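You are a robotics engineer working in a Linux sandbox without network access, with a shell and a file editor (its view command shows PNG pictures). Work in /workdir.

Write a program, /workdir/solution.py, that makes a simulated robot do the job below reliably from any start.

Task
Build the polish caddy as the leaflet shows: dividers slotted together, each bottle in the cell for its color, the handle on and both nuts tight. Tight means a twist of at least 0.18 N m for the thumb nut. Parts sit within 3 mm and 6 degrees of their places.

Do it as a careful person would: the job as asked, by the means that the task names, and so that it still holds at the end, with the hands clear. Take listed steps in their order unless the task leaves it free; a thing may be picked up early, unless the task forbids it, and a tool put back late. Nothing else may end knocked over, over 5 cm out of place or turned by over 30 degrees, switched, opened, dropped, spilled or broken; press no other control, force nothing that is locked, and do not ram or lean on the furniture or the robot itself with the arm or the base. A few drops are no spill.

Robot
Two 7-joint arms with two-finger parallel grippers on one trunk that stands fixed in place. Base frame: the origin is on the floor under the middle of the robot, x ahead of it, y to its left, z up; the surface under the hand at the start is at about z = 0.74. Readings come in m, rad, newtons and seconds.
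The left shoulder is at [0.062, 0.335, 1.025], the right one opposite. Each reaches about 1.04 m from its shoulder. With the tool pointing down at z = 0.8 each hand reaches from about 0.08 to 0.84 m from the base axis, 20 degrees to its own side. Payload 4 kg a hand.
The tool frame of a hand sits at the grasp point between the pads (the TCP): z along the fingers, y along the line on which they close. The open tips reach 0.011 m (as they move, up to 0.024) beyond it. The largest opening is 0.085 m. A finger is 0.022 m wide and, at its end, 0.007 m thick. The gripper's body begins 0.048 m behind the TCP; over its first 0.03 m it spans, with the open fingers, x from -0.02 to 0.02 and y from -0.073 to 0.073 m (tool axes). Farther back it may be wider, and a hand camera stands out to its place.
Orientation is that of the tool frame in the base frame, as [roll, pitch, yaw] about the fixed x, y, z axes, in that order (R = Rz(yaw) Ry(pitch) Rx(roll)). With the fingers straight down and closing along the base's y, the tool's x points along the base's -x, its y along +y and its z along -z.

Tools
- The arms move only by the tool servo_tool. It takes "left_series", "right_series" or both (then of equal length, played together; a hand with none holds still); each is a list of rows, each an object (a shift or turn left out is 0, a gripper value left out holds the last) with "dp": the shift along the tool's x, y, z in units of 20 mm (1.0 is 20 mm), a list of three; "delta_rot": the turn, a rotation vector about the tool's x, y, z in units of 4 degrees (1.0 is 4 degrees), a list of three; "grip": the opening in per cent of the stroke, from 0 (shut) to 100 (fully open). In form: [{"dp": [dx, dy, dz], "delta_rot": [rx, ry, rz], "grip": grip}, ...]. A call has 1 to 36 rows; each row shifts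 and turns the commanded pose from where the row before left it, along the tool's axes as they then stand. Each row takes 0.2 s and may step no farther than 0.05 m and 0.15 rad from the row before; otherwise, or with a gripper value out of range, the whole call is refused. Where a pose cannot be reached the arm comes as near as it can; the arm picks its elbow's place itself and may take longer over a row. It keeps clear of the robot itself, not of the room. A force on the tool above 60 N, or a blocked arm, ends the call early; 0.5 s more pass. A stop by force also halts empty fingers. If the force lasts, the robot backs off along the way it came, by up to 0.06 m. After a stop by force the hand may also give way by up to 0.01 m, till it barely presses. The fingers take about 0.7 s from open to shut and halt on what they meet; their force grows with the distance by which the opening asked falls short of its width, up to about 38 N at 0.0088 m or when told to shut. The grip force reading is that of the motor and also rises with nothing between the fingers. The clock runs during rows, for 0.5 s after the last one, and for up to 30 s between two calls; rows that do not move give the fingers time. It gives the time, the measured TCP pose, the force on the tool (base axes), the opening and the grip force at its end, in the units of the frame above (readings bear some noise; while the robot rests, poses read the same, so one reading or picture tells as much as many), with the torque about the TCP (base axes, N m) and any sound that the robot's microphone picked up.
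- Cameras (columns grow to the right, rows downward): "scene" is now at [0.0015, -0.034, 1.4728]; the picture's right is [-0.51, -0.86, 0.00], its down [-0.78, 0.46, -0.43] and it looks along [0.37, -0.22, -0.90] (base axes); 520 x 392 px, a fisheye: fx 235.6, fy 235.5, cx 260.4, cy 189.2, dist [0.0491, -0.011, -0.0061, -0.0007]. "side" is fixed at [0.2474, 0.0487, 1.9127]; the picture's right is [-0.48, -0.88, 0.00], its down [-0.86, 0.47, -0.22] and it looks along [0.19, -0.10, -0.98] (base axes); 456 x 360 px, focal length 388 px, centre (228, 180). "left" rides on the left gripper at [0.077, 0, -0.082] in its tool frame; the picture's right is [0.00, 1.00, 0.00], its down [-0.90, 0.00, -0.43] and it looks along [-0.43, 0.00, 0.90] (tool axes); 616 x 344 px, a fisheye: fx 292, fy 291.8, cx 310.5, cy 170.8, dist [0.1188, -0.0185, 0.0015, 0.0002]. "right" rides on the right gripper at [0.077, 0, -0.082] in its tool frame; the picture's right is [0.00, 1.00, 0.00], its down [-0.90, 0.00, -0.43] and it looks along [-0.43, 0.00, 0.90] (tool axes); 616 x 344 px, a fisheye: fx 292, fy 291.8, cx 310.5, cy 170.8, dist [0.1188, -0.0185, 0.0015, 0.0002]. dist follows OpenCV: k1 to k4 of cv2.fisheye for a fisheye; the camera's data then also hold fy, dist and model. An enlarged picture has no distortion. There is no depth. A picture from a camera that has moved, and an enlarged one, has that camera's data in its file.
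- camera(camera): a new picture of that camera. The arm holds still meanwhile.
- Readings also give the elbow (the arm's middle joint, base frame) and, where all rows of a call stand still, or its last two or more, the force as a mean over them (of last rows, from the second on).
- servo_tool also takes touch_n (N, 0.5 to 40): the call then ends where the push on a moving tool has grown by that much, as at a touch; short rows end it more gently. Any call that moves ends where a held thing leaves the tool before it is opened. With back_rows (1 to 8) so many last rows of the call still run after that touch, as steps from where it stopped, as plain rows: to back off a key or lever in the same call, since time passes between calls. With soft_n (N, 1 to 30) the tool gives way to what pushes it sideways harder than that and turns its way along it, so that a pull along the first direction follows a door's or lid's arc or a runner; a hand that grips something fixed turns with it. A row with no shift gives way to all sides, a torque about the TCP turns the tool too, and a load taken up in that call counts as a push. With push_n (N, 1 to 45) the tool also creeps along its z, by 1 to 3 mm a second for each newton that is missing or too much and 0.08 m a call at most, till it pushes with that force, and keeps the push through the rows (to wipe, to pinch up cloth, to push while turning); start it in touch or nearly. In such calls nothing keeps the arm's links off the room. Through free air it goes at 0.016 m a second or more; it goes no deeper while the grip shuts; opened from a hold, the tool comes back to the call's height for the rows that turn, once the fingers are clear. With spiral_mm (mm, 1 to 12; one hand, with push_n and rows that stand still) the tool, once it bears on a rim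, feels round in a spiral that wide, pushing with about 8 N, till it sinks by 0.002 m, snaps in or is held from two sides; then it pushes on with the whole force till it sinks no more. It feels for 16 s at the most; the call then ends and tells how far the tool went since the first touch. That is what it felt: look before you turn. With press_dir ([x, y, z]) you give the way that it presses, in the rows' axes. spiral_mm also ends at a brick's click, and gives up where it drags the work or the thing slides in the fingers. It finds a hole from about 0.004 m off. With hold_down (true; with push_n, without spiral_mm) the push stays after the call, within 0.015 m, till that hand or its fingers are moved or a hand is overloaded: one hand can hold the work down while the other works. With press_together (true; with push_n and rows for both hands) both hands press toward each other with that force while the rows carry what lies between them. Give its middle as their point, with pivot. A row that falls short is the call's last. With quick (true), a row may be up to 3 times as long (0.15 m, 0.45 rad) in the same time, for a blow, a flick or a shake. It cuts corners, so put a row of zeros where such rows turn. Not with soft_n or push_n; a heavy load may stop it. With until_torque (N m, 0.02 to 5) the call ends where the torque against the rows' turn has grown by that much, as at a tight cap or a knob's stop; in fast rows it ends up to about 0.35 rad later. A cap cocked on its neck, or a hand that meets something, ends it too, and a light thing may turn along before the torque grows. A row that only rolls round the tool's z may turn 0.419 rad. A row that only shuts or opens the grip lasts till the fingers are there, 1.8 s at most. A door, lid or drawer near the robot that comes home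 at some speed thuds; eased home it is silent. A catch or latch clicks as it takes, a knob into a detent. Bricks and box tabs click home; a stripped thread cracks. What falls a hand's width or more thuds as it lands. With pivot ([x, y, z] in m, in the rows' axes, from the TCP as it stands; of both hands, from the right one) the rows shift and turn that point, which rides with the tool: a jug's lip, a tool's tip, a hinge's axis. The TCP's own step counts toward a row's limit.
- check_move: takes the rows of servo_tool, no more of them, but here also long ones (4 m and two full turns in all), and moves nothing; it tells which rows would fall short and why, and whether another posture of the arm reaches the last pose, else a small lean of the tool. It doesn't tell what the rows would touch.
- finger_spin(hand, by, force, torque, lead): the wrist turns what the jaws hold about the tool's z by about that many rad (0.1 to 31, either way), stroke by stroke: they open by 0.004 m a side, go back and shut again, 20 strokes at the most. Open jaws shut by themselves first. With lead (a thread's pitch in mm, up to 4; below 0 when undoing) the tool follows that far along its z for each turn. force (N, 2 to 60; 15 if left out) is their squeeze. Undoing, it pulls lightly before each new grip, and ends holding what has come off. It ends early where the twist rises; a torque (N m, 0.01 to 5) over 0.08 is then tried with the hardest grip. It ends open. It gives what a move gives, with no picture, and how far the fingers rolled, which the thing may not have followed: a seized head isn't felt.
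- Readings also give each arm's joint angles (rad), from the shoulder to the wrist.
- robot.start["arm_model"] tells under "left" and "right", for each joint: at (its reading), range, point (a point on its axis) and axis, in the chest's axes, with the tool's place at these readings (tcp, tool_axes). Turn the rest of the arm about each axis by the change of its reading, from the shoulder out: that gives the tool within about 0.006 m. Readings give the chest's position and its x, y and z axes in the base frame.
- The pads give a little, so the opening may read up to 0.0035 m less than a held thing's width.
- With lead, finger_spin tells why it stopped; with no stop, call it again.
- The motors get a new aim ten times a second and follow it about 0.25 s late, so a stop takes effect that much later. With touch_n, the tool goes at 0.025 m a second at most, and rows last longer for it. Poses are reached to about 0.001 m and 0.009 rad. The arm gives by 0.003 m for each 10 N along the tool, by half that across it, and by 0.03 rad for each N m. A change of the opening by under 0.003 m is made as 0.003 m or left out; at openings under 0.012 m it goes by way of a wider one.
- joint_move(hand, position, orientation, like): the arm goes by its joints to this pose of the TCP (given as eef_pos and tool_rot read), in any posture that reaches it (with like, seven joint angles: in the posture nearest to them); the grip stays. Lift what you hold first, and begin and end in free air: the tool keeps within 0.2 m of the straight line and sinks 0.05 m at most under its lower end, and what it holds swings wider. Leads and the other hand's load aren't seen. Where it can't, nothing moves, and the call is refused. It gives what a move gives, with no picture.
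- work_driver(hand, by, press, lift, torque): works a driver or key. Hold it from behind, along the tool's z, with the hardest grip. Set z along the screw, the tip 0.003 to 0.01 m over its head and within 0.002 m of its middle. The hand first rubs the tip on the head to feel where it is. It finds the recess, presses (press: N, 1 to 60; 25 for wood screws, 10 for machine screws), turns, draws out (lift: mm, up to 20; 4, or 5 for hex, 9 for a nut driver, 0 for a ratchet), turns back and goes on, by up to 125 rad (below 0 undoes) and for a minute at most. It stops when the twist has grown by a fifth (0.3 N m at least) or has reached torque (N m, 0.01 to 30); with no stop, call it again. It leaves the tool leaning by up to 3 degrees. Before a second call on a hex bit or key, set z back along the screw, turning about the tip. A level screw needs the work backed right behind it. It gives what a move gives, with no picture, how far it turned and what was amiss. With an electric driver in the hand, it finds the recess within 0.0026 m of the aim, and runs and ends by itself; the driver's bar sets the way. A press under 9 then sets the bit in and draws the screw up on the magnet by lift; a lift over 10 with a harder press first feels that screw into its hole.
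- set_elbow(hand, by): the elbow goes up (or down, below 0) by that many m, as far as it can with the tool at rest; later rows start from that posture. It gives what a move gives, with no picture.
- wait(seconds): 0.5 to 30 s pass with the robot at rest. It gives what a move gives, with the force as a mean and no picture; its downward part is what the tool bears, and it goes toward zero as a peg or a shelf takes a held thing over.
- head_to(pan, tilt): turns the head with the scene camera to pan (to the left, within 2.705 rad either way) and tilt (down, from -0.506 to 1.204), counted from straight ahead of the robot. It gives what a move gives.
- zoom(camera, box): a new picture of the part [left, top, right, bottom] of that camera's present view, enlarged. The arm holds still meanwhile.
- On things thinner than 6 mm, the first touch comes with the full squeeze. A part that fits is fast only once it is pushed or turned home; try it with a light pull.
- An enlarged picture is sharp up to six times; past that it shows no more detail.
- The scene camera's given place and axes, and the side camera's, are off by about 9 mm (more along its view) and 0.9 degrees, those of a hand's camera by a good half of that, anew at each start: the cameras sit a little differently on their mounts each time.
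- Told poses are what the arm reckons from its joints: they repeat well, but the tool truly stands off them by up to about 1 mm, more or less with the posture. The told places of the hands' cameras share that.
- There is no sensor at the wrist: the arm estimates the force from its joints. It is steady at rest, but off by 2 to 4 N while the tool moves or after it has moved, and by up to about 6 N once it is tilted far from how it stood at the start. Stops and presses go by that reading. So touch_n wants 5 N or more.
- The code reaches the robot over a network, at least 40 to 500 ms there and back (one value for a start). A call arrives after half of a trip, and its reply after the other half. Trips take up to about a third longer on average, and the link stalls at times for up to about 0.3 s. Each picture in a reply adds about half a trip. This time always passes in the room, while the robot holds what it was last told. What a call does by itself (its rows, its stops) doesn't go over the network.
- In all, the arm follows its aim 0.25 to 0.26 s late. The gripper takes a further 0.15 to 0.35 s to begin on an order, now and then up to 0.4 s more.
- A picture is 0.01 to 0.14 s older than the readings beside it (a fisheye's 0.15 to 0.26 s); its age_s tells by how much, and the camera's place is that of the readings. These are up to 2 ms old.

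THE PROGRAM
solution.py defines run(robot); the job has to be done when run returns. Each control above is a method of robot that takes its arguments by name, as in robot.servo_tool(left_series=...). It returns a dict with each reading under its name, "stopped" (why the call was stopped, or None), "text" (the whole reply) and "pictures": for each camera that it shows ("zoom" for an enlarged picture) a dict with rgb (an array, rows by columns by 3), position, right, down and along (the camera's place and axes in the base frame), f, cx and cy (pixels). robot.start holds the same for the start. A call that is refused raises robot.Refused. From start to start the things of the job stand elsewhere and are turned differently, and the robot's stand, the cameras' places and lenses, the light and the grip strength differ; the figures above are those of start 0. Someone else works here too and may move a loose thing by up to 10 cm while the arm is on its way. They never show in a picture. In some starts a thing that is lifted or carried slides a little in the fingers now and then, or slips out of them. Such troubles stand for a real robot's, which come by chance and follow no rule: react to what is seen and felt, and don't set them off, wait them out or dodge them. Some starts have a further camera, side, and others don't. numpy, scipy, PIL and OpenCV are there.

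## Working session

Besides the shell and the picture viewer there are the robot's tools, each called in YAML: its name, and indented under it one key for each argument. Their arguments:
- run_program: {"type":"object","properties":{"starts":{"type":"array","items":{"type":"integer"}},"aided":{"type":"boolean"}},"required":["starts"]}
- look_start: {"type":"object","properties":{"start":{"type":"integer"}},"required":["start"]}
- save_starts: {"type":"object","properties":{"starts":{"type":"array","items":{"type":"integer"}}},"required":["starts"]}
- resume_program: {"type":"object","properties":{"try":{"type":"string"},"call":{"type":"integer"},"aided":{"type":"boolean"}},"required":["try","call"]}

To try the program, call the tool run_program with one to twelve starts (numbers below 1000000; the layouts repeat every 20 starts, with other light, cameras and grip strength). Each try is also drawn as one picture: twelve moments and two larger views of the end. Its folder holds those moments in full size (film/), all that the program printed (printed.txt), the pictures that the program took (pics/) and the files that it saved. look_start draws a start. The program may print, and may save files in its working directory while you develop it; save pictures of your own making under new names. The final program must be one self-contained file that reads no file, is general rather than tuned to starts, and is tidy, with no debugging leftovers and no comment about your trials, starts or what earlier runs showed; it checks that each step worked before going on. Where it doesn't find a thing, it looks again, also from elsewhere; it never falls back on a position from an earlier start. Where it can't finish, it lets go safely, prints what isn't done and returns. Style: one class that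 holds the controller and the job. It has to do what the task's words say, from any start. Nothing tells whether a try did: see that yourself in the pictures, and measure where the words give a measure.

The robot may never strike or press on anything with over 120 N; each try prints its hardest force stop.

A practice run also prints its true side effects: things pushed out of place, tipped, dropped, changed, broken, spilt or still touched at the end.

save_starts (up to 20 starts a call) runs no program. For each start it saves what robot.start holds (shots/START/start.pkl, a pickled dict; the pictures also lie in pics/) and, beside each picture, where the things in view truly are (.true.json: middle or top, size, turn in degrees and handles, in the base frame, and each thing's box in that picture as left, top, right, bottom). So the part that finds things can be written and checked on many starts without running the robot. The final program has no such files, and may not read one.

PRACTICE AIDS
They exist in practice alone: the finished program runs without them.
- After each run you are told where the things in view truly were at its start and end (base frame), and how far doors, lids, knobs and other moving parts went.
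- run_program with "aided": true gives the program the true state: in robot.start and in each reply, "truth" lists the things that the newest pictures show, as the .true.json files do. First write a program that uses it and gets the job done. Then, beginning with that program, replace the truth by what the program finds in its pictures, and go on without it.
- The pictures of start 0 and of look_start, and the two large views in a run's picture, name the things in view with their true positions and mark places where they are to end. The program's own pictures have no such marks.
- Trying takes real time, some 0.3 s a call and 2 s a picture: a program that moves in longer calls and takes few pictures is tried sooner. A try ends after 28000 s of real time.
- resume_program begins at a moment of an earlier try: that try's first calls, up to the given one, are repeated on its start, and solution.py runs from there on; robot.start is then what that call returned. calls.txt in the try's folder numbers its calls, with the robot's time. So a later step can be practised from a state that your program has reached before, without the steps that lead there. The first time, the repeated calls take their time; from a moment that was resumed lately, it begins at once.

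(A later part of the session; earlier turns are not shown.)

```bash
cd /workdir; cat src/a_head.py src/b_parts.py src/c_move.py
```

```text
"""Builds the polish caddy: dividers, bottles by colour, handle, two thumb nuts.

Every part is known as a few convex pieces. A part is located by fitting the outline of these
pieces to enlarged pictures; a held part is fitted together with the base that takes it, and the
hand is corrected until the two line up. Lengths are in metres, poses are 4 x 4 matrices.
"""
from functools import lru_cache, partial
from itertools import takewhile
from types import SimpleNamespace as Record

import cv2
import numpy as np
from scipy.ndimage import gaussian_filter1d
from scipy.optimize import linear_sum_assignment
from scipy.spatial import ConvexHull
from scipy.spatial.transform import Rotation

MM, DEG = 1e-3, np.pi / 180
HANDS = ("left", "right")
TABLE = 0.74
UPPER_ARM, FOREARM, WRIST, STROKE = 0.4208, 0.3144, 0.3095, 0.085
TINT = np.array([[1, -0.5, 0.08], [0, 1, 0.08], [-1, -0.5, 0.08]])
COLOURS = {  # as they look on a table of 140 grey
    "table": (140, 140, 140), "marble": (190, 190, 195), "paper": (195, 195, 195), "robot": (30, 30, 30),
    "walnut": (100, 66, 50), "groove": (30, 22, 18), "wood": (162, 141, 106), "brass": (125, 90, 26),
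    "pink": (181, 118, 153), "purple": (74, 35, 116), "blue": (35, 62, 151), "white": (197, 196, 203),
    "black": (19, 18, 18), "red": (137, 30, 31), "orange": (178, 97, 45), "yellow": (193, 174, 67),
    "green": (52, 128, 59), "teal": (38, 135, 141)}
MAP_X, MAP_Y = np.arange(0, 1.2, MM), np.arange(-1, 0.9, MM)
CELL = 4 * MM
GRID_X, GRID_Y = np.arange(0.14, 0.98, CELL), np.arange(-0.85, 0.7, CELL)
THREAD = 1 * MM  # per turn
MARGINS = (1, 3, 5, 8, 12)  # mm of room round the hand
BACK_ROW = ("pink", "purple", "blue", "white", "black")  # from the left, as seen from the base's FRONT print
FRONT_ROW = ("red", "orange", "yellow", "green", "teal")


def pose(position=(0, 0, 0), turn=(0, 0, 0)):
    """A pose from a position and a rotation vector or matrix."""
    matrix = np.eye(4)
    matrix[:3, :3] = turn if np.ndim(turn) == 2 else Rotation.from_rotvec(turn).as_matrix()
    matrix[:3, 3] = position
    return matrix


def place(frame, points):
    return np.asarray(points, float) @ frame[:3, :3].T + frame[:3, 3]


def between(first, second):
    """Shift and rotation vector that lead from one pose to another, in the first one's axes."""
    step = np.linalg.inv(first) @ second
    return np.r_[step[:3, 3], Rotation.from_matrix(step[:3, :3]).as_rotvec()]


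def wrap(angle, period=2 * np.pi):
    return (angle + period / 2) % period - period / 2


def bearing(vector):
    return np.arctan2(vector[1], vector[0])


def piece(stuff, points):
    """A convex piece of one material."""
    points = np.asarray(points, float)
    planes = np.unique(np.round(ConvexHull(points).equations, 6), axis=0)
    return Record(stuff=stuff, points=points, planes=planes)


def block(stuff, xs, ys, zs, bevel=0.0):
    """A box with bevelled edges, from its ranges in mm."""
    ends = np.sort([xs, ys, zs], axis=1)
    inset = [bevel * (1 - np.eye(3)[k]) for k in range(3 if bevel else 1)]
    corners = [ends[[0, 1, 2], side] + (1 - 2 * np.array(side)) * cut
               for side in np.ndindex(2, 2, 2) for cut in inset]
    return piece(stuff, np.array(corners) * MM)


def lathe(stuff, profile, start=(0, 0, 0), axis=(0, 0, 1), sides=28):
    """A turned piece, from (radius, distance along the axis) pairs in mm."""
    axis = np.array(axis) / np.linalg.norm(axis)
    across = np.linalg.svd(axis[None])[2][1:]
    angles = np.arange(sides) * 2 * np.pi / sides
    ring = np.c_[np.cos(angles), np.sin(angles)] @ across
    return piece(stuff, np.vstack([start + radius * ring + along * axis for radius, along in profile]) * MM)


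def rod(stuff, radius, start, end, sides=16):
    axis = np.subtract(end, start)
    return lathe(stuff, [(radius, 0), (radius, np.linalg.norm(axis))], start, axis, sides)


def stance(position, heading, lean=(0, 0, 0)):
    """A tool pose: fingers down and the camera side at a heading, then leaned by a rotation vector."""
    return pose(position, (Rotation.from_rotvec(lean) * Rotation.from_euler("xz", (np.pi, heading))).as_matrix())


def attitude(tool):
    """Heading and lean of a tool pose."""
    axis = np.array([tool[1, 2], -tool[0, 2], 0])
    lean = axis / max(np.linalg.norm(axis), 1e-9) * np.arctan2(np.linalg.norm(axis), -tool[2, 2])
    return bearing(Rotation.from_rotvec(-lean).apply(tool[:3, 0])), lean


def camera_pose(picture):
    axes = np.column_stack([picture[key] for key in ("right", "down", "along")])
    return pose(picture["position"], Rotation.from_matrix(axes).as_matrix())


def relief(things, xs, ys):
    """The height of the things' tops above the table, over a grid."""
    heights = np.zeros((len(xs), len(ys)), np.float32)
    for thing in things:
        for part in thing.pieces:
            points, (a, b, c, d) = place(thing.pose, part.points), (part.planes @ np.linalg.inv(thing.pose)).T
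            i, j = (slice(*np.searchsorted(line, (ends.min(), ends.max()))) for line, ends in zip((xs, ys), points.T))
            c = np.where(np.abs(c) < 1e-9, 1e-9, c)
            cut = -(a * xs[i, None, None] + b * ys[j, None] + d) / c
            top, bottom = np.where(c > 0, cut, np.inf).min(2), np.where(c > 0, -np.inf, cut).max(2)
            heights[i, j] = np.maximum(heights[i, j], np.where(top > bottom, top - TABLE, 0))
    return heights


def widen(image, cells):
    return cv2.dilate(image, cv2.getStructuringElement(cv2.MORPH_ELLIPSE, (2 * cells + 1,) * 2))


def moved(pieces, frame):
    return [Record(stuff=part.stuff, points=place(frame, part.points), planes=part.planes @ np.linalg.inv(frame))
            for part in pieces]


def play(shift, turn):
    """How far a pose may be off along (mm) and about (degrees) its own axes."""
    return np.r_[np.broadcast_to(shift, 3) * MM, np.broadcast_to(turn, 3) * DEG]


def cloud(pieces, spacing):
    """Points on the surfaces of the pieces."""
    clouds = []
    for part in pieces:
        lines = [np.linspace(ends.min(), ends.max(), int(np.ptp(ends) / spacing) + 2) for ends in part.points.T]
        grid = np.stack(np.meshgrid(*lines), 3).reshape(-1, 3)
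        depth = (grid @ part.planes[:, :3].T + part.planes[:, 3]).max(1)
        clouds.append(grid[(depth < 0.3 * MM) & (depth > -0.7 * spacing)])
    return np.vstack(clouds)


def lifted(frame, height):
    return pose((0, 0, height)) @ frame


def spins(count, span=2 * np.pi, first=0.0):
    """Poses turned about z in even steps."""
    return [pose(turn=(0, 0, first + span * k / count)) for k in range(count)]


def climb(score, frame, size):
    """Slides and turns a pose on the table while its score rises."""
    best = score(frame)
    for step in np.repeat([16 * MM, 8 * MM, 4 * MM], 6):
        for x, y, turn in np.vstack([np.eye(3), -np.eye(3)]) * (step, step, step / max(size, 0.1)):
            trial = pose(frame[:3, 3] + (x, y, 0), pose(turn=(0, 0, turn))[:3, :3] @ frame[:3, :3])
            if (value := score(trial)) > best:
                best, frame = value, trial
    return frame


def corners(pieces):
    points = np.vstack([part.points for part in pieces])
    return points[ConvexHull(points).vertices]


def flat(frame, height=TABLE):
    """This pose, set level at a height."""
    return pose((*frame[:2, 3], height), (0, 0, bearing(frame[:3, 0])))


def base_pieces():
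    """Marble plate with its walnut frame and two studs; x runs along it, the front is at -y."""
    pieces = [block("marble", (-168, 168), (-47.5, 47.5), (0, 14), 0.5)]
    for side in (-1, 1):
        pieces.append(block("walnut", (-107.5, 107.5), (43.5 * side, 47.5 * side), (14, 38), 0.4))
        pieces.append(block("walnut", (103.5 * side, 107.5 * side), (-43.5, 43.5), (14, 38), 0.4))
        for ends in ((-103.5, -62), (-58, -22), (-18, 18), (22, 58), (62, 103.5)):
            pieces.append(block("walnut", ends, (38.7 * side, 43.5 * side), (14, 38), 0.4))
        for ends in ((-38.5, -2), (2, 38.5)):
            pieces.append(block("walnut", (98.6 * side, 103.5 * side), ends, (14, 38), 0.4))
        pieces += [block("groove", (x - 2, x + 2), (43.3 * side, 43.5 * side), (14, 37)) for x in (-60, -20, 20, 60)]
        pieces.append(block("groove", (103.3 * side, 103.5 * side), (-2, 2), (14, 37)))
        pieces.append(lathe("brass", [(2.9, 14), (2.9, 30), (1.9, 31)], (150 * side, 0, 0)))
    return pieces


def leaflet_pieces():
    """A sheet that leans back toward +y."""
    corners = [(x, y + back, z) for x in (-210, 210) for y, z in ((0, 2), (151, 264)) for back in (0, 2)]
    return [piece("paper", np.array(corners) * MM)]


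def rack_pieces():
    rails = [block("wood", (-105, 105), (row + 2 * side, row + 8 * side), (8, 20), 0.4)
             for row in (-50, 0, 50) for side in (-1, 1)]
    return [block("wood", (-110, 110), (-70, 70), (0, 8), 0.4)] + rails


def strip_pieces():
    pegs = [rod("wood", 3, (x, 0, 8), (x, 0, 20)) for x in (-150, 150)]
    return [block("wood", (-170, 170), (-25, 25), (0, 8), 0.4)] + pegs


def long_divider_pieces():
    pieces = [block("wood", (-103, 103), (-1.5, 1.5), (0, 19))]
    for left, right in ((-103, -62), (-58, -22), (-18, 18), (22, 58), (62, 103)):
        corners = [(left, 19), (right, 19), (left, 35.5), (right, 35.5),
                   (left + 1.8 * (left > -100), 38), (right - 1.8 * (right < 100), 38)]
        pieces.append(piece("wood", [np.array([x, y, z]) * MM for x, z in corners for y in (-1.5, 1.5)]))
    return pieces


def short_divider_pieces():
    legs = [block("wood", (2 * side, 43 * side), (-1.5, 1.5), (0, 19)) for side in (-1, 1)]
    return legs + [block("wood", (-43, 43), (-1.5, 1.5), (19, 38))]


def bottle_pieces(colour):
    return [lathe(colour, [(13.5, 0), (15.8, 1.2), (16.5, 3.5), (16.5, 34), (14.5, 38), (8.6, 42)]),
            lathe("brass", [(8.6, 42), (8.6, 47)]), lathe(colour, [(8.6, 47), (8, 76), (7, 77)])]


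def handle_pieces():
    pieces = [lathe("walnut", [(7, -50), (8.9, -48), (8.9, 48), (7, 50)], (0, 0, 125), (1, 0, 0))]
    bend = [(96 + 20 * np.cos(a), 105 + 20 * np.sin(a)) for a in np.linspace(0, np.pi / 2, 4)]
    line = np.array([(x, 0, z) for x, z in [(116, 4)] + bend + [(50, 125)]])
    for side in (-1, 1):
        pieces.append(block("brass", (110.3 * side, 163.5 * side), (-10.9, 10.9), (0, 4), 0.3))
        pieces += [rod("brass", 2.8, a * (side, 1, 1), b * (side, 1, 1)) for a, b in zip(line, line[1:])]
    return pieces


def nut_pieces():
    return [lathe("brass", [(7.8, 0), (7.8, 5)]), lathe("brass", [(12.3, 5), (13.3, 6), (13.3, 15), (12.3, 16)])]


def gripper_pieces(width):
    """The hand in its tool frame, at this opening."""
    gap = width / 2 / MM
    tip = np.sqrt(57 ** 2 - (gap - 5.5) ** 2) - 32.5
    pieces = [block("robot", (-20, 20), (-73, 73), (-90, -48)), block("robot", (-36, 36), (-38, 38), (-140, -80)),
              block("robot", (-58, 97), (-17, 17), (-124, -85)), block("robot", (-46, 46), (-46, 46), (-300, -140))]
    for side in (-1, 1):
        for half, thick, span in ((11.5, 7.5, (tip - 6, tip)), (11.5, 14, (tip - 38, tip - 6)), (20, 38, (-48, tip - 36))):
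            pieces.append(block("robot", (-half, half), (gap * side, (gap + thick) * side), span))
    return pieces


@lru_cache(maxsize=None)
def hand_cloud(width):
    return np.vstack([cloud([part], max(3 * MM, np.ptp(part.points, axis=0).max() / 18)) for part in gripper_pieces(width)])


def grasp(point, pad, pitch=0, roll=0):
    """The tool's pose in a part's frame: the pads, this far (mm) beyond the TCP, meet a point of the part."""
    lean = pose(turn=(roll * DEG, 0, 0)) @ pose(turn=(0, pitch * DEG, 0))
    return stance(np.multiply(point, MM), 0) @ lean @ pose((0, 0, -pad * MM))


def make_thing(name, pieces, postures, **more):
    """Something that stands on the table in one of these postures, or on another thing, at an offset."""
    return Record(**{**dict(name=name, pieces=pieces, postures=postures, pose=None, on=None, offset=None), **more})


def make_parts(rack, strip):
    """The parts in the leaflet's order.

    goal: the part's pose on the base. depth: how far it slides in. landing: how far above it comes to rest.
    width and opening: of the fingers when they hold it and when they come for it.
    """
    def part(name, kind, pieces, goal, turn=0.0, landing=0.0, sweep=(pose(),), **more):
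        return make_thing(name, pieces, [pose()], kind=kind, goal=pose(np.multiply(goal, MM), (0, 0, turn)), landing=landing,
                          sweep=sweep, done=False, **more)

    pitches = range(-40, 41, 10)
    divider = dict(on=rack, symmetries=spins(2), depth=24 * MM, width=3 * MM, opening=24 * MM)
    parts = [part("long divider", "divider", long_divider_pieces(), (0, 0, 14), **divider, offset=pose((0, 0.05, 0.008)),
                  grasps=[grasp((40, 0, 29), 14, pitch) for pitch in pitches])]
    parts += [part(f"short divider {k + 1}", "divider", short_divider_pieces(), (40 * k - 60, 0, 14), np.pi / 2, **divider,
                   offset=pose((0.058 * (-1) ** k, -0.05 * (k // 2), 0.008)),
                   grasps=[grasp((along, 0, 29), 14, pitch) for along in (-19, 19) for pitch in pitches])
              for k in range(4)]
    parts += [part(f"{colour} bottle", "bottle", bottle_pieces(colour), (40 * k - 80, y, 14),
                   symmetries=spins(24), depth=38 * MM, width=16.6 * MM, opening=50 * MM,
                   grasps=[grasp((0, 0, 64), 13, pitch) for pitch in (-30, -15, 0, 10, 20, 30, 40, 50)])
              for row, y in ((BACK_ROW, 20), (FRONT_ROW, -20)) for k, colour in enumerate(row)]
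    parts.append(part("handle", "handle", handle_pieces(), (0, 0, 14), on=strip, offset=pose((0, 0, 0.008)),
                      symmetries=spins(2), depth=17 * MM, width=17.6 * MM, opening=50 * MM,
                      grasps=[grasp((0, 0, 125), 8, pitch, roll) for pitch in (-20, 0, 20) for roll in (-20, 0, 20)]))
    parts += [part(f"nut {k + 1}", "nut", nut_pieces(), (x, 0, 18), sweep=spins(3, 75 * DEG, -25 * DEG),
                   symmetries=spins(36), depth=13 * MM, landing=11 * MM, width=26.2 * MM, opening=55 * MM,
                   grasps=[grasp((0, 0, 11.5), 18, -15)])
              for k, x in enumerate((150, -150))]
    return parts


class CaddyBuilder:
    def __init__(self, robot):
        self.robot, self.state = robot, robot.start
        self.base = make_thing("base", base_pieces(), spins(30, np.pi))
        self.rack = make_thing("rack", rack_pieces(), spins(30, np.pi, -np.pi))
        self.strip = make_thing("handle's stand", strip_pieces(), spins(45, np.pi))
        self.leaflet = make_thing("leaflet", leaflet_pieces(), spins(24, 120 * DEG, -150 * DEG))
        self.parts = make_parts(self.rack, self.strip)
        self.things, self.held, self.settled = {}, {}, True
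        self.lenses = dict(robot.start["pictures"])
        self.mounts = {hand: np.linalg.inv(self.tool(hand)) @ camera_pose(self.lenses[hand]) for hand in HANDS}
        self.mounts["scene"] = pose()
        self.shoulders, self.senses = {}, {}
        for hand in HANDS:
            arm = robot.start["arm_model"][hand]
            self.shoulders[hand] = np.add(arm["point"][1], robot.start["chest position"])
            self.senses[hand] = -np.sign(np.dot(arm["axis"][6], arm["tool_axes"][2]))

    # ---- Moving the arms ----

    def call(self, control, **arguments):
        reply = getattr(self.robot, control)(**arguments)
        self.settled = control in ("wait", "zoom", "camera")
        if "left_eef_pos" in reply:
            self.state = reply
            for hand, grip in self.held.items():
                grip.part.pose = self.tool(hand) @ grip.hold
        return reply

    def tool(self, hand):
        return pose(self.state[hand + "_eef_pos"], Rotation.from_euler("xyz", self.state[hand + "_tool_rot"]).as_matrix())

    def outward(self, hand, tool):
        """From the shoulder to the wrist."""
        return place(tool, (0, 0, -WRIST)) - self.shoulders[hand]

    def twist(self, hand, tool):
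        """Roughly the angle of the last joint at this pose."""
        return wrap(attitude(tool)[0] - bearing(self.outward(hand, tool)))

    def reaches(self, hand, tool):
        span = self.outward(hand, tool)
        length = np.linalg.norm(span)
        if not 0.26 < length < UPPER_ARM + FOREARM - 0.018:
            return False
        slope = np.arcsin(span[2] / length) - np.arccos((length ** 2 + FOREARM ** 2 - UPPER_ARM ** 2) / (2 * length * FOREARM))
        forearm = np.r_[np.cos(slope) * span[:2] / np.hypot(*span[:2]), np.sin(slope)]
        return forearm @ tool[:3, 2] > np.cos(108 * DEG)

    def within_reach(self, hand, tool):
        """This pose, drawn toward the shoulder as far as needed."""
        for _ in range(50):
            if self.reaches(hand, tool):
                break
            span = self.outward(hand, tool) * (1, 1, 0)
            tool = pose(span * (-0.01 if np.linalg.norm(span) > 0.3 else 0.01) / np.linalg.norm(span)) @ tool
        return tool

    def follow(self, hand, poses, **options):
        """Leads the tool through these poses; tells whether nothing stopped it."""
        poses = [self.tool(hand)] + list(poses)
        steps = [between(a, b) for a, b in zip(poses, poses[1:])]
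        rows = [{"dp": (step[:3] / 0.02).tolist(), "delta_rot": (step[3:] / (4 * DEG)).tolist()} for step in steps]
        for first in range(0, len(rows), 36):
            if self.call("servo_tool", **{hand + "_series": rows[first:first + 36]}, **options)["stopped"]:
                return False
        return True

    def move(self, hand, goal, stride=0.03, **options):
        """Straight to a pose."""
        start = self.tool(hand)
        step = between(start, goal)
        count = int(max(np.linalg.norm(step[:3]) / stride, np.linalg.norm(step[3:]) / 0.12)) + 1
        return self.follow(hand, [start @ pose(*np.split(step * k / count, 2)) for k in range(1, count + 1)], **options)

    def swing(self, hand, goal):
        """Poses from here to the goal, turning the way that keeps the last joint in its range."""
        start = self.tool(hand)
        (heading, lean), (_, new_lean) = attitude(start), attitude(goal)
        joint = self.senses[hand] * self.state[hand + "_joint angles"][6]
        turn = self.twist(hand, goal) - joint - wrap(self.twist(hand, start) - joint)
        turn += wrap(bearing(self.outward(hand, goal)) - bearing(self.outward(hand, start)))
        shift = goal[:3, 3] - start[:3, 3]
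        count = int(max(np.linalg.norm(shift) / 0.04, (abs(turn) + np.linalg.norm(new_lean - lean)) / 0.14)) + 1
        return [stance(start[:3, 3] + shift * t, heading + turn * t, lean + (new_lean - lean) * t)
                for t in np.linspace(0, 1, count + 1)]

    def grip(self, hand, width):
        """Drives the fingers to an opening and gives the one that they reach."""
        rows = [{"grip": float(np.clip(width / STROKE * 100, 0, 100))}]
        return self.call("servo_tool", **{hand + "_series": rows})[hand + "_width"]

    def vantage(self, hand, point, side, tilt, distance):
        """The tool pose from which the hand's camera looks at a point, from a side (a bearing) and tilted off the vertical."""
        toward = np.array([np.cos(side) * np.sin(tilt), np.sin(side) * np.sin(tilt), np.cos(tilt)])
        squint = np.arccos(self.mounts[hand][2, 2])
        tool = stance((0, 0, 0), side, (tilt - squint) * np.array([-np.sin(side), np.cos(side), 0]))
        return self.within_reach(hand, pose(point + distance * toward - place(tool, self.mounts[hand][:3, 3])) @ tool)

    def rest_pose(self, hand):
        """Beside the work, with the camera on the middle of the table."""
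        middle = np.array([0.5, -0.05, TABLE])
        away = np.array([0.3, 0.6 if hand == "left" else -0.62, 1.15]) - middle
        return self.vantage(hand, middle, bearing(away), np.arccos(away[2] / np.linalg.norm(away)), np.linalg.norm(away))

    def terrain(self, without, margins):
        """Height maps in mm of everything but one thing, grown by each of these margins."""
        heights = relief([thing for thing in self.things.values() if thing is not without], MAP_X, MAP_Y) / MM
        return [widen(np.uint8(np.minimum(heights + (heights > 0) * margin / 2, 255)), margin) for margin in margins]

    @staticmethod
    def headroom(heights, points):
        """How far the lowest of these points stays above a height map."""
        cells = np.clip((points[:, :2] - (MAP_X[0], MAP_Y[0])) / MM, 0, np.subtract(heights.shape, 1)).astype(int)
        return (points[:, 2] - TABLE - heights[cells[:, 0], cells[:, 1]] * MM).min()

    def travel(self, hand, goal):
        """Straight up, over everything in the way and straight down to the goal."""
        grip = self.held.get(hand)
        points = hand_cloud(round(self.state[hand + "_width"], 3))
        if grip:
            points = np.vstack([points, place(grip.hold, cloud(grip.part.pieces, 4 * MM))])
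        heights = np.maximum(self.terrain(grip and grip.part, [20])[0], 80)
        path = self.swing(hand, goal)
        level = max(tool[2, 3] - self.headroom(heights, place(tool, points)) for tool in path) + 8 * MM
        path = [self.within_reach(hand, lifted(tool, max(level - tool[2, 3], 0))) for tool in path]
        return ((level < self.tool(hand)[2, 3] or self.move(hand, path[0])) and self.follow(hand, path[1:])
                and (level < goal[2, 3] or self.move(hand, goal)))

    def rest(self, hand):
        goal = self.rest_pose(hand)
        if np.linalg.norm(between(self.tool(hand), goal)[:3]) > 0.02:
            self.travel(hand, goal)

    # ---- Taking pictures ----

    def camera(self, name):
        return (camera_pose(self.lenses[name]) if name == "scene" else self.tool(name)) @ self.mounts[name]

    def look(self, name, points, margin):
        """An enlarged picture of these points and of this much around them."""
        if not self.settled:
            self.call("wait", seconds=0.5)
        lens = self.lenses[name]
        local = place(np.linalg.inv(self.camera(name)), np.reshape(points, (-1, 3)))
        aside = np.maximum(np.linalg.norm(local[:, :2], axis=1, keepdims=True), 1e-9)
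        angle = np.minimum(np.arctan2(aside, local[:, 2:]), 1.3)
        angle *= 1 + (lens.get("dist", 0) * angle ** np.array([2, 4, 6, 8])).sum(1, keepdims=True)
        uv = (lens["cx"], lens["cy"]) + lens["f"] * angle * local[:, :2] / aside
        border, size = lens["f"] * margin / np.linalg.norm(local, axis=1, keepdims=True), np.array(lens["rgb"].shape[1::-1])
        low, high = np.clip([(uv - border).min(0), (uv + border).max(0)], 0, size)
        span = int(np.clip((high - low).max(), size[0] / 7, size[1]))
        corner = np.clip(np.round((low + high - span) / 2), 0, size - span).astype(int)
        picture = self.call("zoom", camera=name, box=[*corner.tolist(), *(corner + span).tolist()])["pictures"]["zoom"]
        return Record(name=name, rgb=picture["rgb"], f=picture["f"], centre=np.array([picture["cx"], picture["cy"]]),
                      blur=max(1.0, picture["f"] / lens["f"] / 6), pose=self.camera(name), play=play(3, 0.3), mount=None, likenesses={},
                      arms=[Record(pose=self.tool(hand), pieces=gripper_pieces(self.state[hand + "_width"])) for hand in HANDS])
```

```bash
cd /workdir; cat src/d_fit.py src/e_find.py
```

```text
    # ---- Fitting models to pictures ----

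    @staticmethod
    def pixels(view, points):
        """Picture positions and depths of base-frame points."""
        local = (np.asarray(points) - view.pose[:3, 3]) @ view.pose[:3, :3]
        return view.centre + view.f * local[..., :2] / np.maximum(local[..., 2:], 1e-3), local[..., 2]

    @staticmethod
    def sample(image, uv):
        uv = np.asarray(uv, np.float32)
        return cv2.remap(image, uv[..., 0], uv[..., 1], cv2.INTER_LINEAR, borderMode=cv2.BORDER_REPLICATE)

    @staticmethod
    def tint(rgb):
        """Two hue measures and a damped brightness; their steps depend little on light and shadow."""
        return np.log(np.maximum(rgb, 0) + 12) @ TINT

    def solids(self, view, things):
        """The pieces of these things that reach into the picture."""
        found, size = [], view.rgb.shape[1::-1]
        for thing in things:
            for part in thing.pieces:
                uv, depth = self.pixels(view, place(thing.pose, part.points))
                low, high = uv.min(0), uv.max(0)
                if depth.max() > 0.01 and (high > 0).all() and (low < size).all():
                    found.append(Record(thing=thing, part=part, uv=uv, depth=depth, low=low, high=high))
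        return found

    @staticmethod
    def nearest(view, uv, solids):
        """For each picture point the index of the solid seen there (-1 for the table) and its depth."""
        rays = np.c_[(uv - view.centre) / view.f, np.ones(len(uv))]
        depth = (TABLE - 2 * MM - view.pose[2, 3]) / np.minimum(rays @ view.pose[2, :3], -1e-3)
        index = np.full(len(uv), -1)
        for k, solid in enumerate(solids):
            close = np.flatnonzero(((uv >= solid.low) & (uv <= solid.high)).all(1))
            if len(close):
                planes = solid.part.planes @ np.linalg.inv(solid.thing.pose) @ view.pose
                slope = rays[close] @ planes[:, :3].T
                cut = -planes[:, 3] / np.where(np.abs(slope) < 1e-9, 1e-9, slope)
                enter = np.where(slope < 0, cut, 0).max(1)
                hit = (enter > 0.01) & (enter < np.minimum(np.where(slope < 0, np.inf, cut).min(1), depth[close]))
                depth[close[hit]], index[close[hit]] = enter[hit], k
        return index, depth

    def outline(self, view, things, scenery):
        """Visible points on the outlines of the things, with normals and the step in tint to expect."""
        solids = self.solids(view, things + scenery + view.arms)
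        size, rows = np.array(view.rgb.shape[1::-1]), []
        for k, solid in enumerate(solids):
            owner = [i for i, thing in enumerate(things) if thing is solid.thing]
            if not owner or solid.depth.min() < 0.01:
                continue
            ring = cv2.convexHull(solid.uv.astype(np.float32), returnPoints=False)[:, 0]
            a, b = ring, np.roll(ring, -1)
            sides = solid.uv[b] - solid.uv[a]
            lengths = np.linalg.norm(sides, axis=1) + 1e-9
            marks = np.r_[0, np.cumsum(lengths)]
            at = np.arange(1, marks[-1], min(4.0, marks[-1] / 24))
            side = np.searchsorted(marks, at, "right") - 1
            share = ((at - marks[side]) / lengths[side])[:, None]
            uv = solid.uv[a[side]] + share * sides[side]
            near, far = (1 - share) / solid.depth[a[side], None], share / solid.depth[b[side], None]
            points = (near * solid.part.points[a[side]] + far * solid.part.points[b[side]]) / (near + far)
            normals = sides[side] @ [[0, -1], [1, 0]] / lengths[side, None]
            row = np.c_[points, uv, normals, np.tile([owner[0], k], (len(at), 1)), 1 / (near + far)]
            rows.append(row[((uv > 4) & (uv < size - 5)).all(1)])
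        rows = np.vstack(rows + [np.zeros((0, 10))])
        uv, normals, own = rows[:, 3:5], rows[:, 5:7], rows[:, 8].astype(int)
        index, depth = self.nearest(view, np.vstack([uv + d * normals for d in (-1, 1.5, 4)]), solids)
        inner, outer, beyond = index.reshape(3, -1)
        trust = np.where(depth.reshape(3, -1)[1] - rows[:, 9] < 3 * MM, 0.2, 1.0)  # edges in contact lie in shadow
        stuffs = np.array([solid.part.stuff for solid in solids] + ["table"])
        tints = self.tint(np.array([COLOURS[stuff] for stuff in stuffs], float))
        step = tints[outer] - tints[own]
        keep = (inner == own) & (stuffs[outer] == stuffs[beyond]) & (stuffs[outer] != "robot")
        keep &= np.linalg.norm(step, axis=1) > 0.06
        return Record(points=rows[keep, :3], uv=uv[keep], normals=normals[keep], step=step[keep],
                      owner=rows[keep, 7].astype(int), trust=trust[keep], view=view)

    def profiles(self, edge, things, reach):
        """How well the picture shows the expected step at each offset along the outline's normals."""
        view = edge.view
        depth = np.median(self.pixels(view, self.spots(edge, things))[1])
        stride = max(0.5, reach * view.f / depth / 20)
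        count = int(max(reach * view.f / depth, 2.5) / stride)
        width = max(view.blur, 0.8 * stride) / stride
        margin = int(3 * width) + 1
        offsets = np.arange(-count - margin, count + margin + 1) * stride
        image = cv2.GaussianBlur(view.rgb.astype(np.float32), (0, 0), max(0.6, 0.5 * stride))
        colours = self.sample(image, edge.uv[:, None] + edge.normals[:, None] * offsets[:, None])
        wanted = edge.step / (edge.step ** 2).sum(1, keepdims=True)
        level = np.einsum("nsc,nc->ns", self.tint(colours), wanted)
        response = gaussian_filter1d(level, width, axis=1, order=1) * width * np.sqrt(2 * np.pi)
        return offsets[margin:-margin], response[:, margin:-margin]

    @staticmethod
    def spots(edge, things):
        poses = np.array([thing.pose for thing in things])[edge.owner]
        return np.einsum("nij,nj->ni", poses[:, :3, :3], edge.points) + poses[:, :3, 3]

    def slopes(self, edge, things):
        """Outline points in the base frame, their pixels, and how a shift moves those along the normals."""
        view, spots = edge.view, self.spots(edge, things)
        uv, depth = self.pixels(view, spots)
        lean = -(edge.normals * (uv - view.centre)).sum(1)
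        return spots, uv, np.c_[edge.normals * view.f, lean] / depth[:, None] @ view.pose[:3, :3].T

    @staticmethod
    def leverage(frame, spots, slopes):
        """Pixel motion for each of the six small motions of a frame."""
        return np.hstack([slopes @ frame[:3, :3], np.cross(spots - frame[:3, 3], slopes) @ frame[:3, :3]])

    def match(self, edge, things, reach):
        """Sets, for each outline point, the picture edge that it belongs to and that edge's strength."""
        offsets, response = self.profiles(edge, things, reach)
        peak = (response[:, 1:-1] >= response[:, :-2]) & (response[:, 1:-1] > response[:, 2:])
        merit = peak * np.minimum(response[:, 1:-1], 0.8) * (1 - 0.5 * (offsets[1:-1] / offsets[-1]) ** 2)
        best, rows = merit.argmax(1) + 1, np.arange(len(merit))
        before, top, after = (response[rows, best + k] for k in (-1, 0, 1))
        shift = np.clip(0.5 * (before - after) / np.minimum(before - 2 * top + after, -1e-9), -1, 1)
        edge.target = edge.uv + edge.normals * (offsets[best] + shift * (offsets[1] - offsets[0]))[:, None]
        edge.strength = np.clip(merit[rows, best - 1] / 0.3 - 0.3, 0, 1)

    def fit(self, views, things, scenery, reaches, mounts=()):
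        """Moves things and views (and camera mounts) within their play until the outlines lie on the pictures' edges.

        Leaves in each thing the number of its outline points in view and the share of them that are matched.
        """
        items = things + views + list(mounts)
        starts = [item.pose.copy() for item in items]
        stiffness = np.concatenate([1 / np.maximum(item.play, 1e-7) ** 2 for item in items])
        own = np.zeros((len(items), 6))
        for reach in reaches:
            edges = [edge for edge in (self.outline(view, things, scenery) for view in views) if len(edge.uv)]
            for edge in edges:
                self.match(edge, things, reach)
            for loosen in (1.0, 0.6, 0.35, 0.35):
                matrix, pull = np.diag(stiffness), -stiffness * own.ravel()
                for edge in edges:
                    spots, uv, slopes = self.slopes(edge, things)
                    scale = np.linalg.norm(slopes, axis=1)
                    edge.miss = ((edge.target - uv) * edge.normals).sum(1)
                    edge.noise = np.hypot(0.5 * edge.view.blur, 0.1 * MM * scale)
                    spread = np.hypot(edge.noise, 0.4 * loosen * reach * scale)
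                    weight = edge.trust * edge.strength / (3 * spread) ** 2 / (1 + (edge.miss / spread) ** 2) ** 2
                    jacobian = np.zeros((len(uv), len(items), 6))
                    for k, item in enumerate(items):
                        if k < len(things):
                            jacobian[:, k] = self.leverage(item.pose, spots, slopes) * (edge.owner == k)[:, None]
                        elif item is edge.view or item is edge.view.mount:
                            jacobian[:, k] = -self.leverage(edge.view.pose, spots, slopes)
                    jacobian = jacobian.reshape(len(uv), -1)
                    matrix += jacobian.T @ (jacobian * weight[:, None])
                    pull += jacobian.T @ (edge.miss * weight)
                own += np.linalg.solve(matrix, pull).reshape(-1, 6)
                for item, start, motion in zip(items, starts, own):
                    shared = sum(own[k] for k, other in enumerate(items) if other is getattr(item, "mount", None))
                    item.pose = start @ pose(*np.split(motion + shared, 2))
        for k, thing in enumerate(things):
            trust = [edge.trust * (edge.owner == k) for edge in edges]
            good = [edge.strength * (np.abs(edge.miss) < 3 * edge.noise) for edge in edges]
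            thing.seen = sum(t.sum() for t in trust)
            thing.match = sum(t @ g for t, g in zip(trust, good)) / max(thing.seen, 1)
        return edges

    # ---- Finding things on the table ----

    def balance(self, view):
        """Notes where a picture could show the table, and its tints as under even, white light."""
        uv = np.stack(np.meshgrid(*map(np.arange, view.rgb.shape[1::-1])), 2)
        rays = np.dstack([(uv - view.centre) / view.f, np.ones(uv.shape[:2])]) @ view.pose[:3, :3].T
        spots = view.pose[:2, 3] + rays[..., :2] * (TABLE - view.pose[2, 3]) / np.minimum(rays[..., 2:], -1e-3)
        view.ground = ((spots > (GRID_X[0] - 0.04, GRID_Y[0])) & (spots < (GRID_X[-1], GRID_Y[-1]))).all(2)
        middle = np.clip((spots - (0.55, -0.1)) / (0.35, 0.65), -1, 1)
        uv = uv[5::10, 5::10].reshape(-1, 2)
        bare = self.nearest(view, uv, self.solids(view, list(self.things.values()) + view.arms))[0] < 0
        bare &= (np.abs(middle[uv[:, 1], uv[:, 0]]) < 1).all(1)
        u, v = uv[bare if bare.sum() > 40 else slice(None)].T
        rgb = cv2.GaussianBlur(view.rgb, (0, 0), 0.8) + 1.0
        rgb *= 140 / np.median(rgb[v, u], axis=0)
        terms = np.dstack([np.ones(rgb.shape[:2]), middle, middle ** 2, middle.prod(2)])
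        light, slope = np.log(rgb[v, u] / 140), np.zeros(6)
        for _ in range(6):
            weighted = terms[v, u].T / (1 + (((light.T - terms[v, u] @ slope) / 0.1) ** 2).mean(0)) ** 2
            slope = np.linalg.solve(weighted @ terms[v, u] + 3 * np.eye(6), weighted @ light.mean(1))
        view.tints = np.float32(self.tint(rgb / np.exp(np.clip(terms @ slope, -0.3, 0.3))[..., None]))

    def likeness(self, view, stuff):
        """For each pixel, how much it looks like this material and unlike the table."""
        if not view.likenesses:
            self.balance(view)
        if stuff not in view.likenesses:
            rivals = ["table"] + ["walnut"] * (stuff in ("red", "orange", "brass"))
            own, *rivals = ((view.tints - self.tint(np.array(COLOURS[name], float))) ** 2 for name in [stuff] + rivals)
            nearer = np.min([(rival - own) @ np.array([0.12, 0.08, 0.03]) ** -2 for rival in rivals], axis=0)
            alike = np.float32(np.exp(-0.5 * own @ np.array([0.35, 0.16, 0.16]) ** -2) * (0.5 + 0.5 * np.tanh(nearer / 4)))
            view.likenesses[stuff] = cv2.morphologyEx(alike, cv2.MORPH_CLOSE, np.ones((31, 31))) if stuff == "paper" else alike
        return view.likenesses[stuff]

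    def evidence(self, view, stuff, others):
        """The likeness to a material where the table could be seen in the picture, and a mask of those pixels."""
        covered = np.zeros(view.rgb.shape[:2], np.uint8)
        for solid in self.solids(view, others + view.arms):
            if solid.depth.min() > 0.01:
                cv2.fillConvexPoly(covered, cv2.convexHull(np.int32(solid.uv)), 1)
        likeness = self.likeness(view, stuff)
        clear = np.float32(np.pad((view.ground * (1 - widen(covered, 1)))[1:-1, 1:-1], 1))
        return np.dstack([likeness * clear, clear])

    def peaks(self, views, evidence, clouds, hull, postures, free):
        """Poses on the table at which the points of each material meet its colour in the pictures."""
        pad, layers, found = 64, {}, []

        def layer(stuff, level):
            """The mean likeness in all views over the grid at one height."""
            if (stuff, level) not in layers:
                grid = np.stack(np.broadcast_arrays(GRID_X[:, None], GRID_Y, TABLE + level * CELL), 2)
                total = sum(self.sample(image, self.pixels(view, grid)[0]) for view, image in zip(views, evidence[stuff]))
                layers[stuff, level] = np.pad(total[..., 0] / np.maximum(total[..., 1], 1), pad, "edge")
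            return layers[stuff, level]

        def agreement(stuff, marks):
            marks = marks[::len(marks) // 64 + 1] + (pad, pad, 0)
            return sum(layer(stuff, level)[i:i + len(GRID_X), j:j + len(GRID_Y)] for i, j, level in marks) / len(marks)

        for posture in postures:
            marks = {stuff: np.round(place(posture, points) / CELL).astype(int) for stuff, points in clouds.items()}
            hidden = np.zeros((2 * pad, 2 * pad), np.uint8)  # the table under and behind the thing
            cv2.fillConvexPoly(hidden, cv2.convexHull(np.int32(place(posture, hull) @ [[0, 1], [1, 0], [0, 0.7]] / CELL + pad)), 1)
            around = np.pad(np.argwhere(widen(hidden, 5) > widen(hidden, 2)) - pad, ((0, 0), (0, 1)))
            scores = [np.maximum(agreement(stuff, points) - 1.5 * agreement(stuff, around), 0) for stuff, points in marks.items()]
            score = free * np.prod(scores, axis=0) ** (1 / len(scores))
            tops = np.argwhere((score >= cv2.dilate(score, np.ones((7, 7)))) & (score > 0.1))
            found += [(score[i, j], pose((GRID_X[i], GRID_Y[j], TABLE)) @ posture) for i, j in tops]
        return [frame for _, frame in sorted(found, key=lambda entry: -entry[0])[:80]]

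    def contrast(self, views, evidence, clouds, hull, frame):
        """How much more the pictures show the thing's colours inside its outline than round it."""
        inside, outside = np.zeros((2, len(clouds), 2))
        for k, view in enumerate(views):
            uv, depth = self.pixels(view, place(frame, hull))
            if depth.min() > 0.03:
                gap = 7 * MM * view.f / depth.mean() * np.array([(np.cos(a), np.sin(a)) for a in np.arange(8) * np.pi / 4])
                ring = cv2.convexHull(np.float32(uv[:, None] + gap).reshape(-1, 2))[:, 0]
                marks = np.r_[0, np.cumsum(np.linalg.norm(np.roll(ring, -1, 0) - ring, axis=1))]
                ring = np.stack([np.interp(np.linspace(0, marks[-1], 64), marks[:-1], u, period=marks[-1]) for u in ring.T], 1)
                for j, (stuff, points) in enumerate(clouds.items()):
                    inside[j] += self.sample(evidence[stuff][k], self.pixels(view, place(frame, points))[0][None])[0].mean(0)
                    outside[j] += self.sample(evidence[stuff][k], ring[None])[0].mean(0)
        return np.mean(inside[:, 0] / np.maximum(inside[:, 1], 0.8) - 2 * outside[:, 0] / np.maximum(outside[:, 1], 0.1))

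    def assembly(self, thing):
        """A thing as one body with the parts that sit on it."""
        riders = [moved(part.pieces, part.offset) for part in self.parts if part.on is thing]
        return Record(pieces=sum(riders, thing.pieces), pose=thing.pose, play=play((20, 20, 0), (0, 0, 8)))

    def others(self, *things):
        return [other for other in self.things.values() if not any(other is thing or other.on is thing for thing in things)]

    def note(self, thing, frame):
        """Notes where a thing stands, and with it the parts that sit on it."""
        thing.pose, self.things[thing.name] = frame, thing
        for part in self.parts:
            if part.on is thing:
                self.note(part, frame @ part.offset)

    def settle(self, views, thing, frame, reach):
        """The thing's assembly, fitted to the pictures from this pose on; it slides and turns on the table only."""
        level = flat(frame)
        trial = self.assembly(thing)
        trial.pieces, trial.pose = moved(trial.pieces, np.linalg.inv(level) @ frame), level
        self.fit([Record(**vars(view)) for view in views], [trial], self.others(thing), np.geomspace(reach, 1.5 * MM, 5))
        trial.pose = trial.pose @ np.linalg.inv(level) @ frame
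        return trial

    def locate(self, views, thing):
        """Searches the table for a thing and notes it where it fits best; tells whether it is there."""
        others, pieces = self.others(thing), self.assembly(thing).pieces
        clouds = {stuff: cloud([part for part in pieces if part.stuff == stuff], CELL) for stuff in {part.stuff for part in pieces}}
        clouds = {stuff: points[place(thing.postures[0], points)[:, 2] < 0.08] for stuff, points in clouds.items()}
        clouds = {stuff: np.random.default_rng(0).permutation(points)[:200] for stuff, points in clouds.items()
                  if len(points) > 0.15 * sum(map(len, clouds.values()))}
        hull, evidence = corners(pieces), {stuff: [self.evidence(view, stuff, others) for view in views] for stuff in clouds}
        contrast = partial(self.contrast, views, evidence, clouds, hull)
        frames = self.peaks(views, evidence, clouds, hull, thing.postures, relief(others, GRID_X, GRID_Y) < MM)
        tried, merit, best = [], 0.1, None
        for frame in sorted(frames, key=contrast, reverse=True)[:8]:
            frame = climb(contrast, frame, np.abs(hull).max())
            if merit < 0.3 and all(np.abs(place(frame - other, hull)).max() > 0.008 for other in tried):
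                tried.append(frame)
                trial = self.settle(views, thing, frame, 14 * MM)
                if (value := contrast(trial.pose) * trial.match * min(trial.seen / 40, 1)) > merit and trial.match > 0.45:
                    merit, best = value, trial
        if best:
            self.note(thing, best.pose)
        return best is not None

    def confirm(self, views, thing, reach):
        """Tells whether a thing still stands about where it was, and notes its place anew."""
        trial = self.settle(views, thing, thing.pose, reach)
        if trial.seen > 20 and trial.match > 0.45:
            self.note(thing, trial.pose)
        return trial.seen > 20 and trial.match > 0.45
```

```bash
cd /workdir; cat src/f_survey.py src/g_plan.py
```

```text
    # ---- Getting to know the table ----

    def visit(self, hand, point, side, tilt, distance):
        """Takes a hand to a vantage, kept above everything."""
        tool = self.vantage(hand, point, side, tilt, distance)
        room = self.headroom(np.maximum(self.terrain(None, [25])[0], 80), place(tool, hand_cloud(STROKE)))
        self.travel(hand, self.within_reach(hand, lifted(tool, max(0.01 - room, 0))))

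    def portrait(self, name, thing, margin=0.02):
        return self.look(name, place(thing.pose, corners(self.assembly(thing).pieces)), margin)

    def overview(self):
        """Pictures of the whole table, with both hands out of the way."""
        for hand in HANDS:
            self.rest(hand)
        return ([self.look("scene", (0.54, y, TABLE), 0.36) for y in (0.28, -0.1, -0.48)]
                + [self.look(hand, (0.56, y, TABLE), 0.45) for hand, y in zip(HANDS, (0.05, -0.15))])

    def search(self, views, thing):
        """Finds a thing in these pictures, or else in further ones from over the table."""
        if self.locate(views, thing):
            return
        self.things = {other.name: other for other in self.others(thing)}
        for hand, x, y in (("right", 0.42, -0.5), ("right", 0.68, -0.3), ("right", 0.42, -0.15),
                           ("left", 0.42, 0.2), ("left", 0.68, 0.05)):
            point = np.array([x, y, TABLE])
            self.visit(hand, point, bearing(point - self.shoulders[hand]) + 100 * DEG * np.sign(y), 20 * DEG, 0.42)
            view = self.look(hand, point, 0.3)
            self.rest(hand)
            if self.locate([view], thing):
                return
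        raise RuntimeError(f"the {thing.name} is not to be found")

    def calibrate(self):
        """Finds how the cameras sit on their mounts, from pictures of the base; gives those pictures."""
        views, mounts = [], {name: Record(pose=pose(), play=play(6, 0.6)) for name in HANDS}
        middle = place(self.base.pose, (0, 0, 0.02))
        for hand in HANDS:
            for side, tilt, distance in ((-80, 25, 0.27), (0, 40, 0.34), (80, 25, 0.36)):
                self.visit(hand, middle, bearing(middle - self.shoulders[hand]) + side * DEG, tilt * DEG, distance)
                views.append(self.portrait(hand, self.base, 0.03))
            self.rest(hand)
            views.append(self.portrait(hand, self.base, 0.03))
        scene = self.portrait("scene", self.base, 0.04)
        if not self.confirm([scene], self.base, 10 * MM):
            return None
        in_scene, base = self.base.pose, self.assembly(self.base)
        if not self.locate(views[1::4] + views[2::4], self.base):
            return None
        base.pose = min((self.base.pose @ turn for turn in spins(2)), key=lambda frame: -frame[:3, 0] @ in_scene[:3, 0])
        for view in views:
            view.mount, view.play = mounts[view.name], play(0.5, 0.09)
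        self.fit(views, [base], [], np.array([16, 10, 6, 3, 1.5, 0.8]) * MM, mounts.values())
        if min(self.settle([view], self.base, base.pose, 1.5 * MM).match for view in views) < 0.4:
            return None
        self.note(self.base, base.pose)
        scene.pose, scene.play, base.play = base.pose @ np.linalg.inv(in_scene) @ scene.pose, play(9, 0.9), play(0, 0)
        self.fit([scene], [base], [], np.array([8, 4, 2, 1]) * MM)
        self.mounts["scene"] = np.linalg.inv(camera_pose(self.lenses["scene"])) @ scene.pose
        for hand in HANDS:
            self.mounts[hand] = self.mounts[hand] @ mounts[hand].pose
        return views + [scene]

    def lettering(self, view, frame):
        """How much fine print a picture shows on the base's front, if the base stands so; None without a clear sight."""
        face = place(frame, np.stack(np.broadcast_arrays(np.arange(-24, 24, 0.5), -47.5, np.arange(3.5, 11, 0.5)[:, None]), 2) * MM)
        uv, depth = self.pixels(view, face)
        sight = view.pose[:3, 3] - face.mean((0, 1))
        if -frame[:3, 1] @ sight / (sight @ sight) * view.f * MM < 0.5 or (uv < 0).any() or (uv > view.rgb.shape[1::-1]).any():
            return None
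        if (self.nearest(view, uv.reshape(-1, 2), self.solids(view, self.others(self.base) + view.arms))[1] < depth.ravel()).mean() > 0.02:
            return None
        level = np.log(self.sample(view.rgb, uv).mean(2) + 12)
        return (level - gaussian_filter1d(level, 5, axis=1))[:, 16:-16].std(0).mean()

    def face_front(self, views):
        """Turns the base's frame so that its FRONT print is at -y."""
        frames = [self.base.pose @ turn for turn in spins(2)]
        for hand, side in ((None, 0), ("left", 130), ("right", -130), ("left", 45), ("right", -45)):
            if hand:
                self.visit(hand, self.base.pose[:3, 3], side * DEG, 45 * DEG, 0.3)
                views = [self.portrait(hand, self.base)]
                self.rest(hand)
            marks = [[mark for view in views if (mark := self.lettering(view, frame)) is not None] for frame in frames]
            votes = [np.median(seen) - 0.06 if seen else 0 for seen in marks]
            if abs(votes[0] - votes[1]) > 0.025:
                self.note(self.base, frames[np.argmax(votes)])
                self.base.postures = spins(30, np.pi, bearing(self.base.pose[:3, 0]) - np.pi / 2)
                return
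        raise RuntimeError("the front of the base cannot be made out")

    def survey(self):
        for hand in HANDS:
            self.rest(hand)
        self.call("head_to", pan=-0.15, tilt=1.0)
        self.call("wait", seconds=0.5)
        self.lenses["scene"] = self.call("camera", camera="scene")["pictures"]["scene"]
        for _ in range(3):
            views = self.overview()[:3]
            for thing in (self.base, self.strip, self.leaflet):
                self.search(views, thing)
            if portraits := self.calibrate():
                break
        else:
            raise RuntimeError("the cameras do not agree on where the base is")
        views = self.overview()
        loose = sorted((part for part in self.parts if not part.on), key=lambda part: part.name == "white bottle")
        for thing in [self.leaflet, self.strip, self.rack] + loose:
            self.search(views, thing)
        self.face_front(portraits)
        racks = [self.portrait(name, self.rack) for name in ("scene", "left")]
        same, turned = (self.settle(racks, self.rack, self.rack.pose @ turn, 4 * MM) for turn in spins(2))
        self.note(self.rack, (turned if turned.match > same.match + 0.08 else same).pose)
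        self.rack.postures = spins(30, np.pi, bearing(self.rack.pose[:3, 0]) - np.pi / 2)
        first, second = self.parts[-2:]
        if (first.pose - second.pose)[:3, 3] @ self.base.pose[:3, 0] < 0:
            first.pose, second.pose = second.pose, first.pose

    def refresh(self, wanted):
        """Looks whether anything has been moved; the wanted thing has to be found."""
        views = self.overview()
        carried = [self.held[hand].part for hand in HANDS if self.holding(hand)]
        standing = [thing for thing in self.others(self.leaflet, *carried) if not thing.on]
        for thing in [thing for thing in standing if not self.confirm(views, thing, 5 * MM)]:
            if thing is wanted or thing is self.base:
                self.search(views, thing)
            else:
                self.locate(views, thing)

    # ---- Choosing hands and grasps ----

    def effort(self, hand, tool, maps, width):
        """How awkward a tool pose is; infinite where the hand cannot get."""
        lean, twist = np.linalg.norm(attitude(tool)[1]), abs(self.twist(hand, tool))
        if lean > 56 * DEG or twist > 165 * DEG or not (self.reaches(hand, tool) and self.reaches(hand, lifted(tool, 0.1))):
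            return np.inf
        points = place(tool, hand_cloud(round(width, 3)))
        room = max((margin for margin, heights in zip(MARGINS, maps) if self.headroom(heights, points) > 0), default=0)
        stretch = np.linalg.norm(self.outward(hand, tool)) / (UPPER_ARM + FOREARM)
        return (lean / 0.4) ** 2 + (twist / 2.2) ** 4 + 3 * stretch ** 20 + 16 / room if room else np.inf

    def options(self, part, frame, maps, width, sweep=(pose(),)):
        """For each hand and grasp, the least effort to be at a part in this pose, and the symmetry that gives it."""
        found = {}
        for hand in HANDS:
            for k, hold in enumerate(part.grasps):
                efforts = [max(self.effort(hand, frame @ turn @ swept @ hold, maps, width) for swept in sweep)
                           for turn in part.symmetries]
                found[hand, k] = min(efforts), part.symmetries[np.argmin(efforts)]
        return found

    @staticmethod
    def pair(part, takes, puts):
        """The hand and grasp that suit both ends of a carry best."""
        key = min(takes, key=lambda key: takes[key][0] + puts[key][0])
        return Record(hand=key[0], grasp=part.grasps[key[1]], effort=takes[key][0] + puts[key][0],
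                      take=takes[key][1], put=puts[key][1], stop=None)

    def free_spots(self, part, maps):
        """Upright poses for a part on the bare table, nearest to it first."""
        room = int(np.abs(corners(part.pieces)[:, :2]).max() / MM) + 45
        taken = widen(maps[0][::5, ::5], room // 5)
        spots = [(x, y, TABLE) for x in np.arange(0.34, 0.7, 0.04) for y in np.arange(-0.5, 0.35, 0.04)
                 if not taken[int((x - MAP_X[0]) / MM / 5), int((y - MAP_Y[0]) / MM / 5)]]
        return [pose(spot) for spot in sorted(spots, key=lambda spot: np.linalg.norm(spot - part.pose[:3, 3]))]

    def plan(self, part):
        """How to carry a part to its place; or to a stop on the table, where no one grasp will do."""
        maps = self.terrain(part, MARGINS)
        takes = {(hand, k): (0, pose()) for hand, grip in self.held.items() for k, hold in enumerate(part.grasps) if hold is grip.grasp}
        takes = takes or self.options(part, part.pose, maps, part.opening)
        puts = self.options(part, self.base.pose @ part.goal, maps, part.width + 8 * MM, part.sweep)
        best = self.pair(part, takes, puts)
        if best.effort > 30 and part.kind in ("bottle", "nut"):
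            spots = self.free_spots(part, maps)
            for spot in spots[::len(spots) // 20 + 1]:
                stops = self.options(part, spot, maps, part.opening)
                plan = self.pair(part, takes, stops)
                plan.stop, plan.effort = spot, plan.effort + self.pair(part, stops, puts).effort + 10
                best = min(best, plan, key=lambda plan: plan.effort)
        if best.effort == np.inf:
            raise RuntimeError(f"no hand can take the {part.name} to its place")
        return best
```

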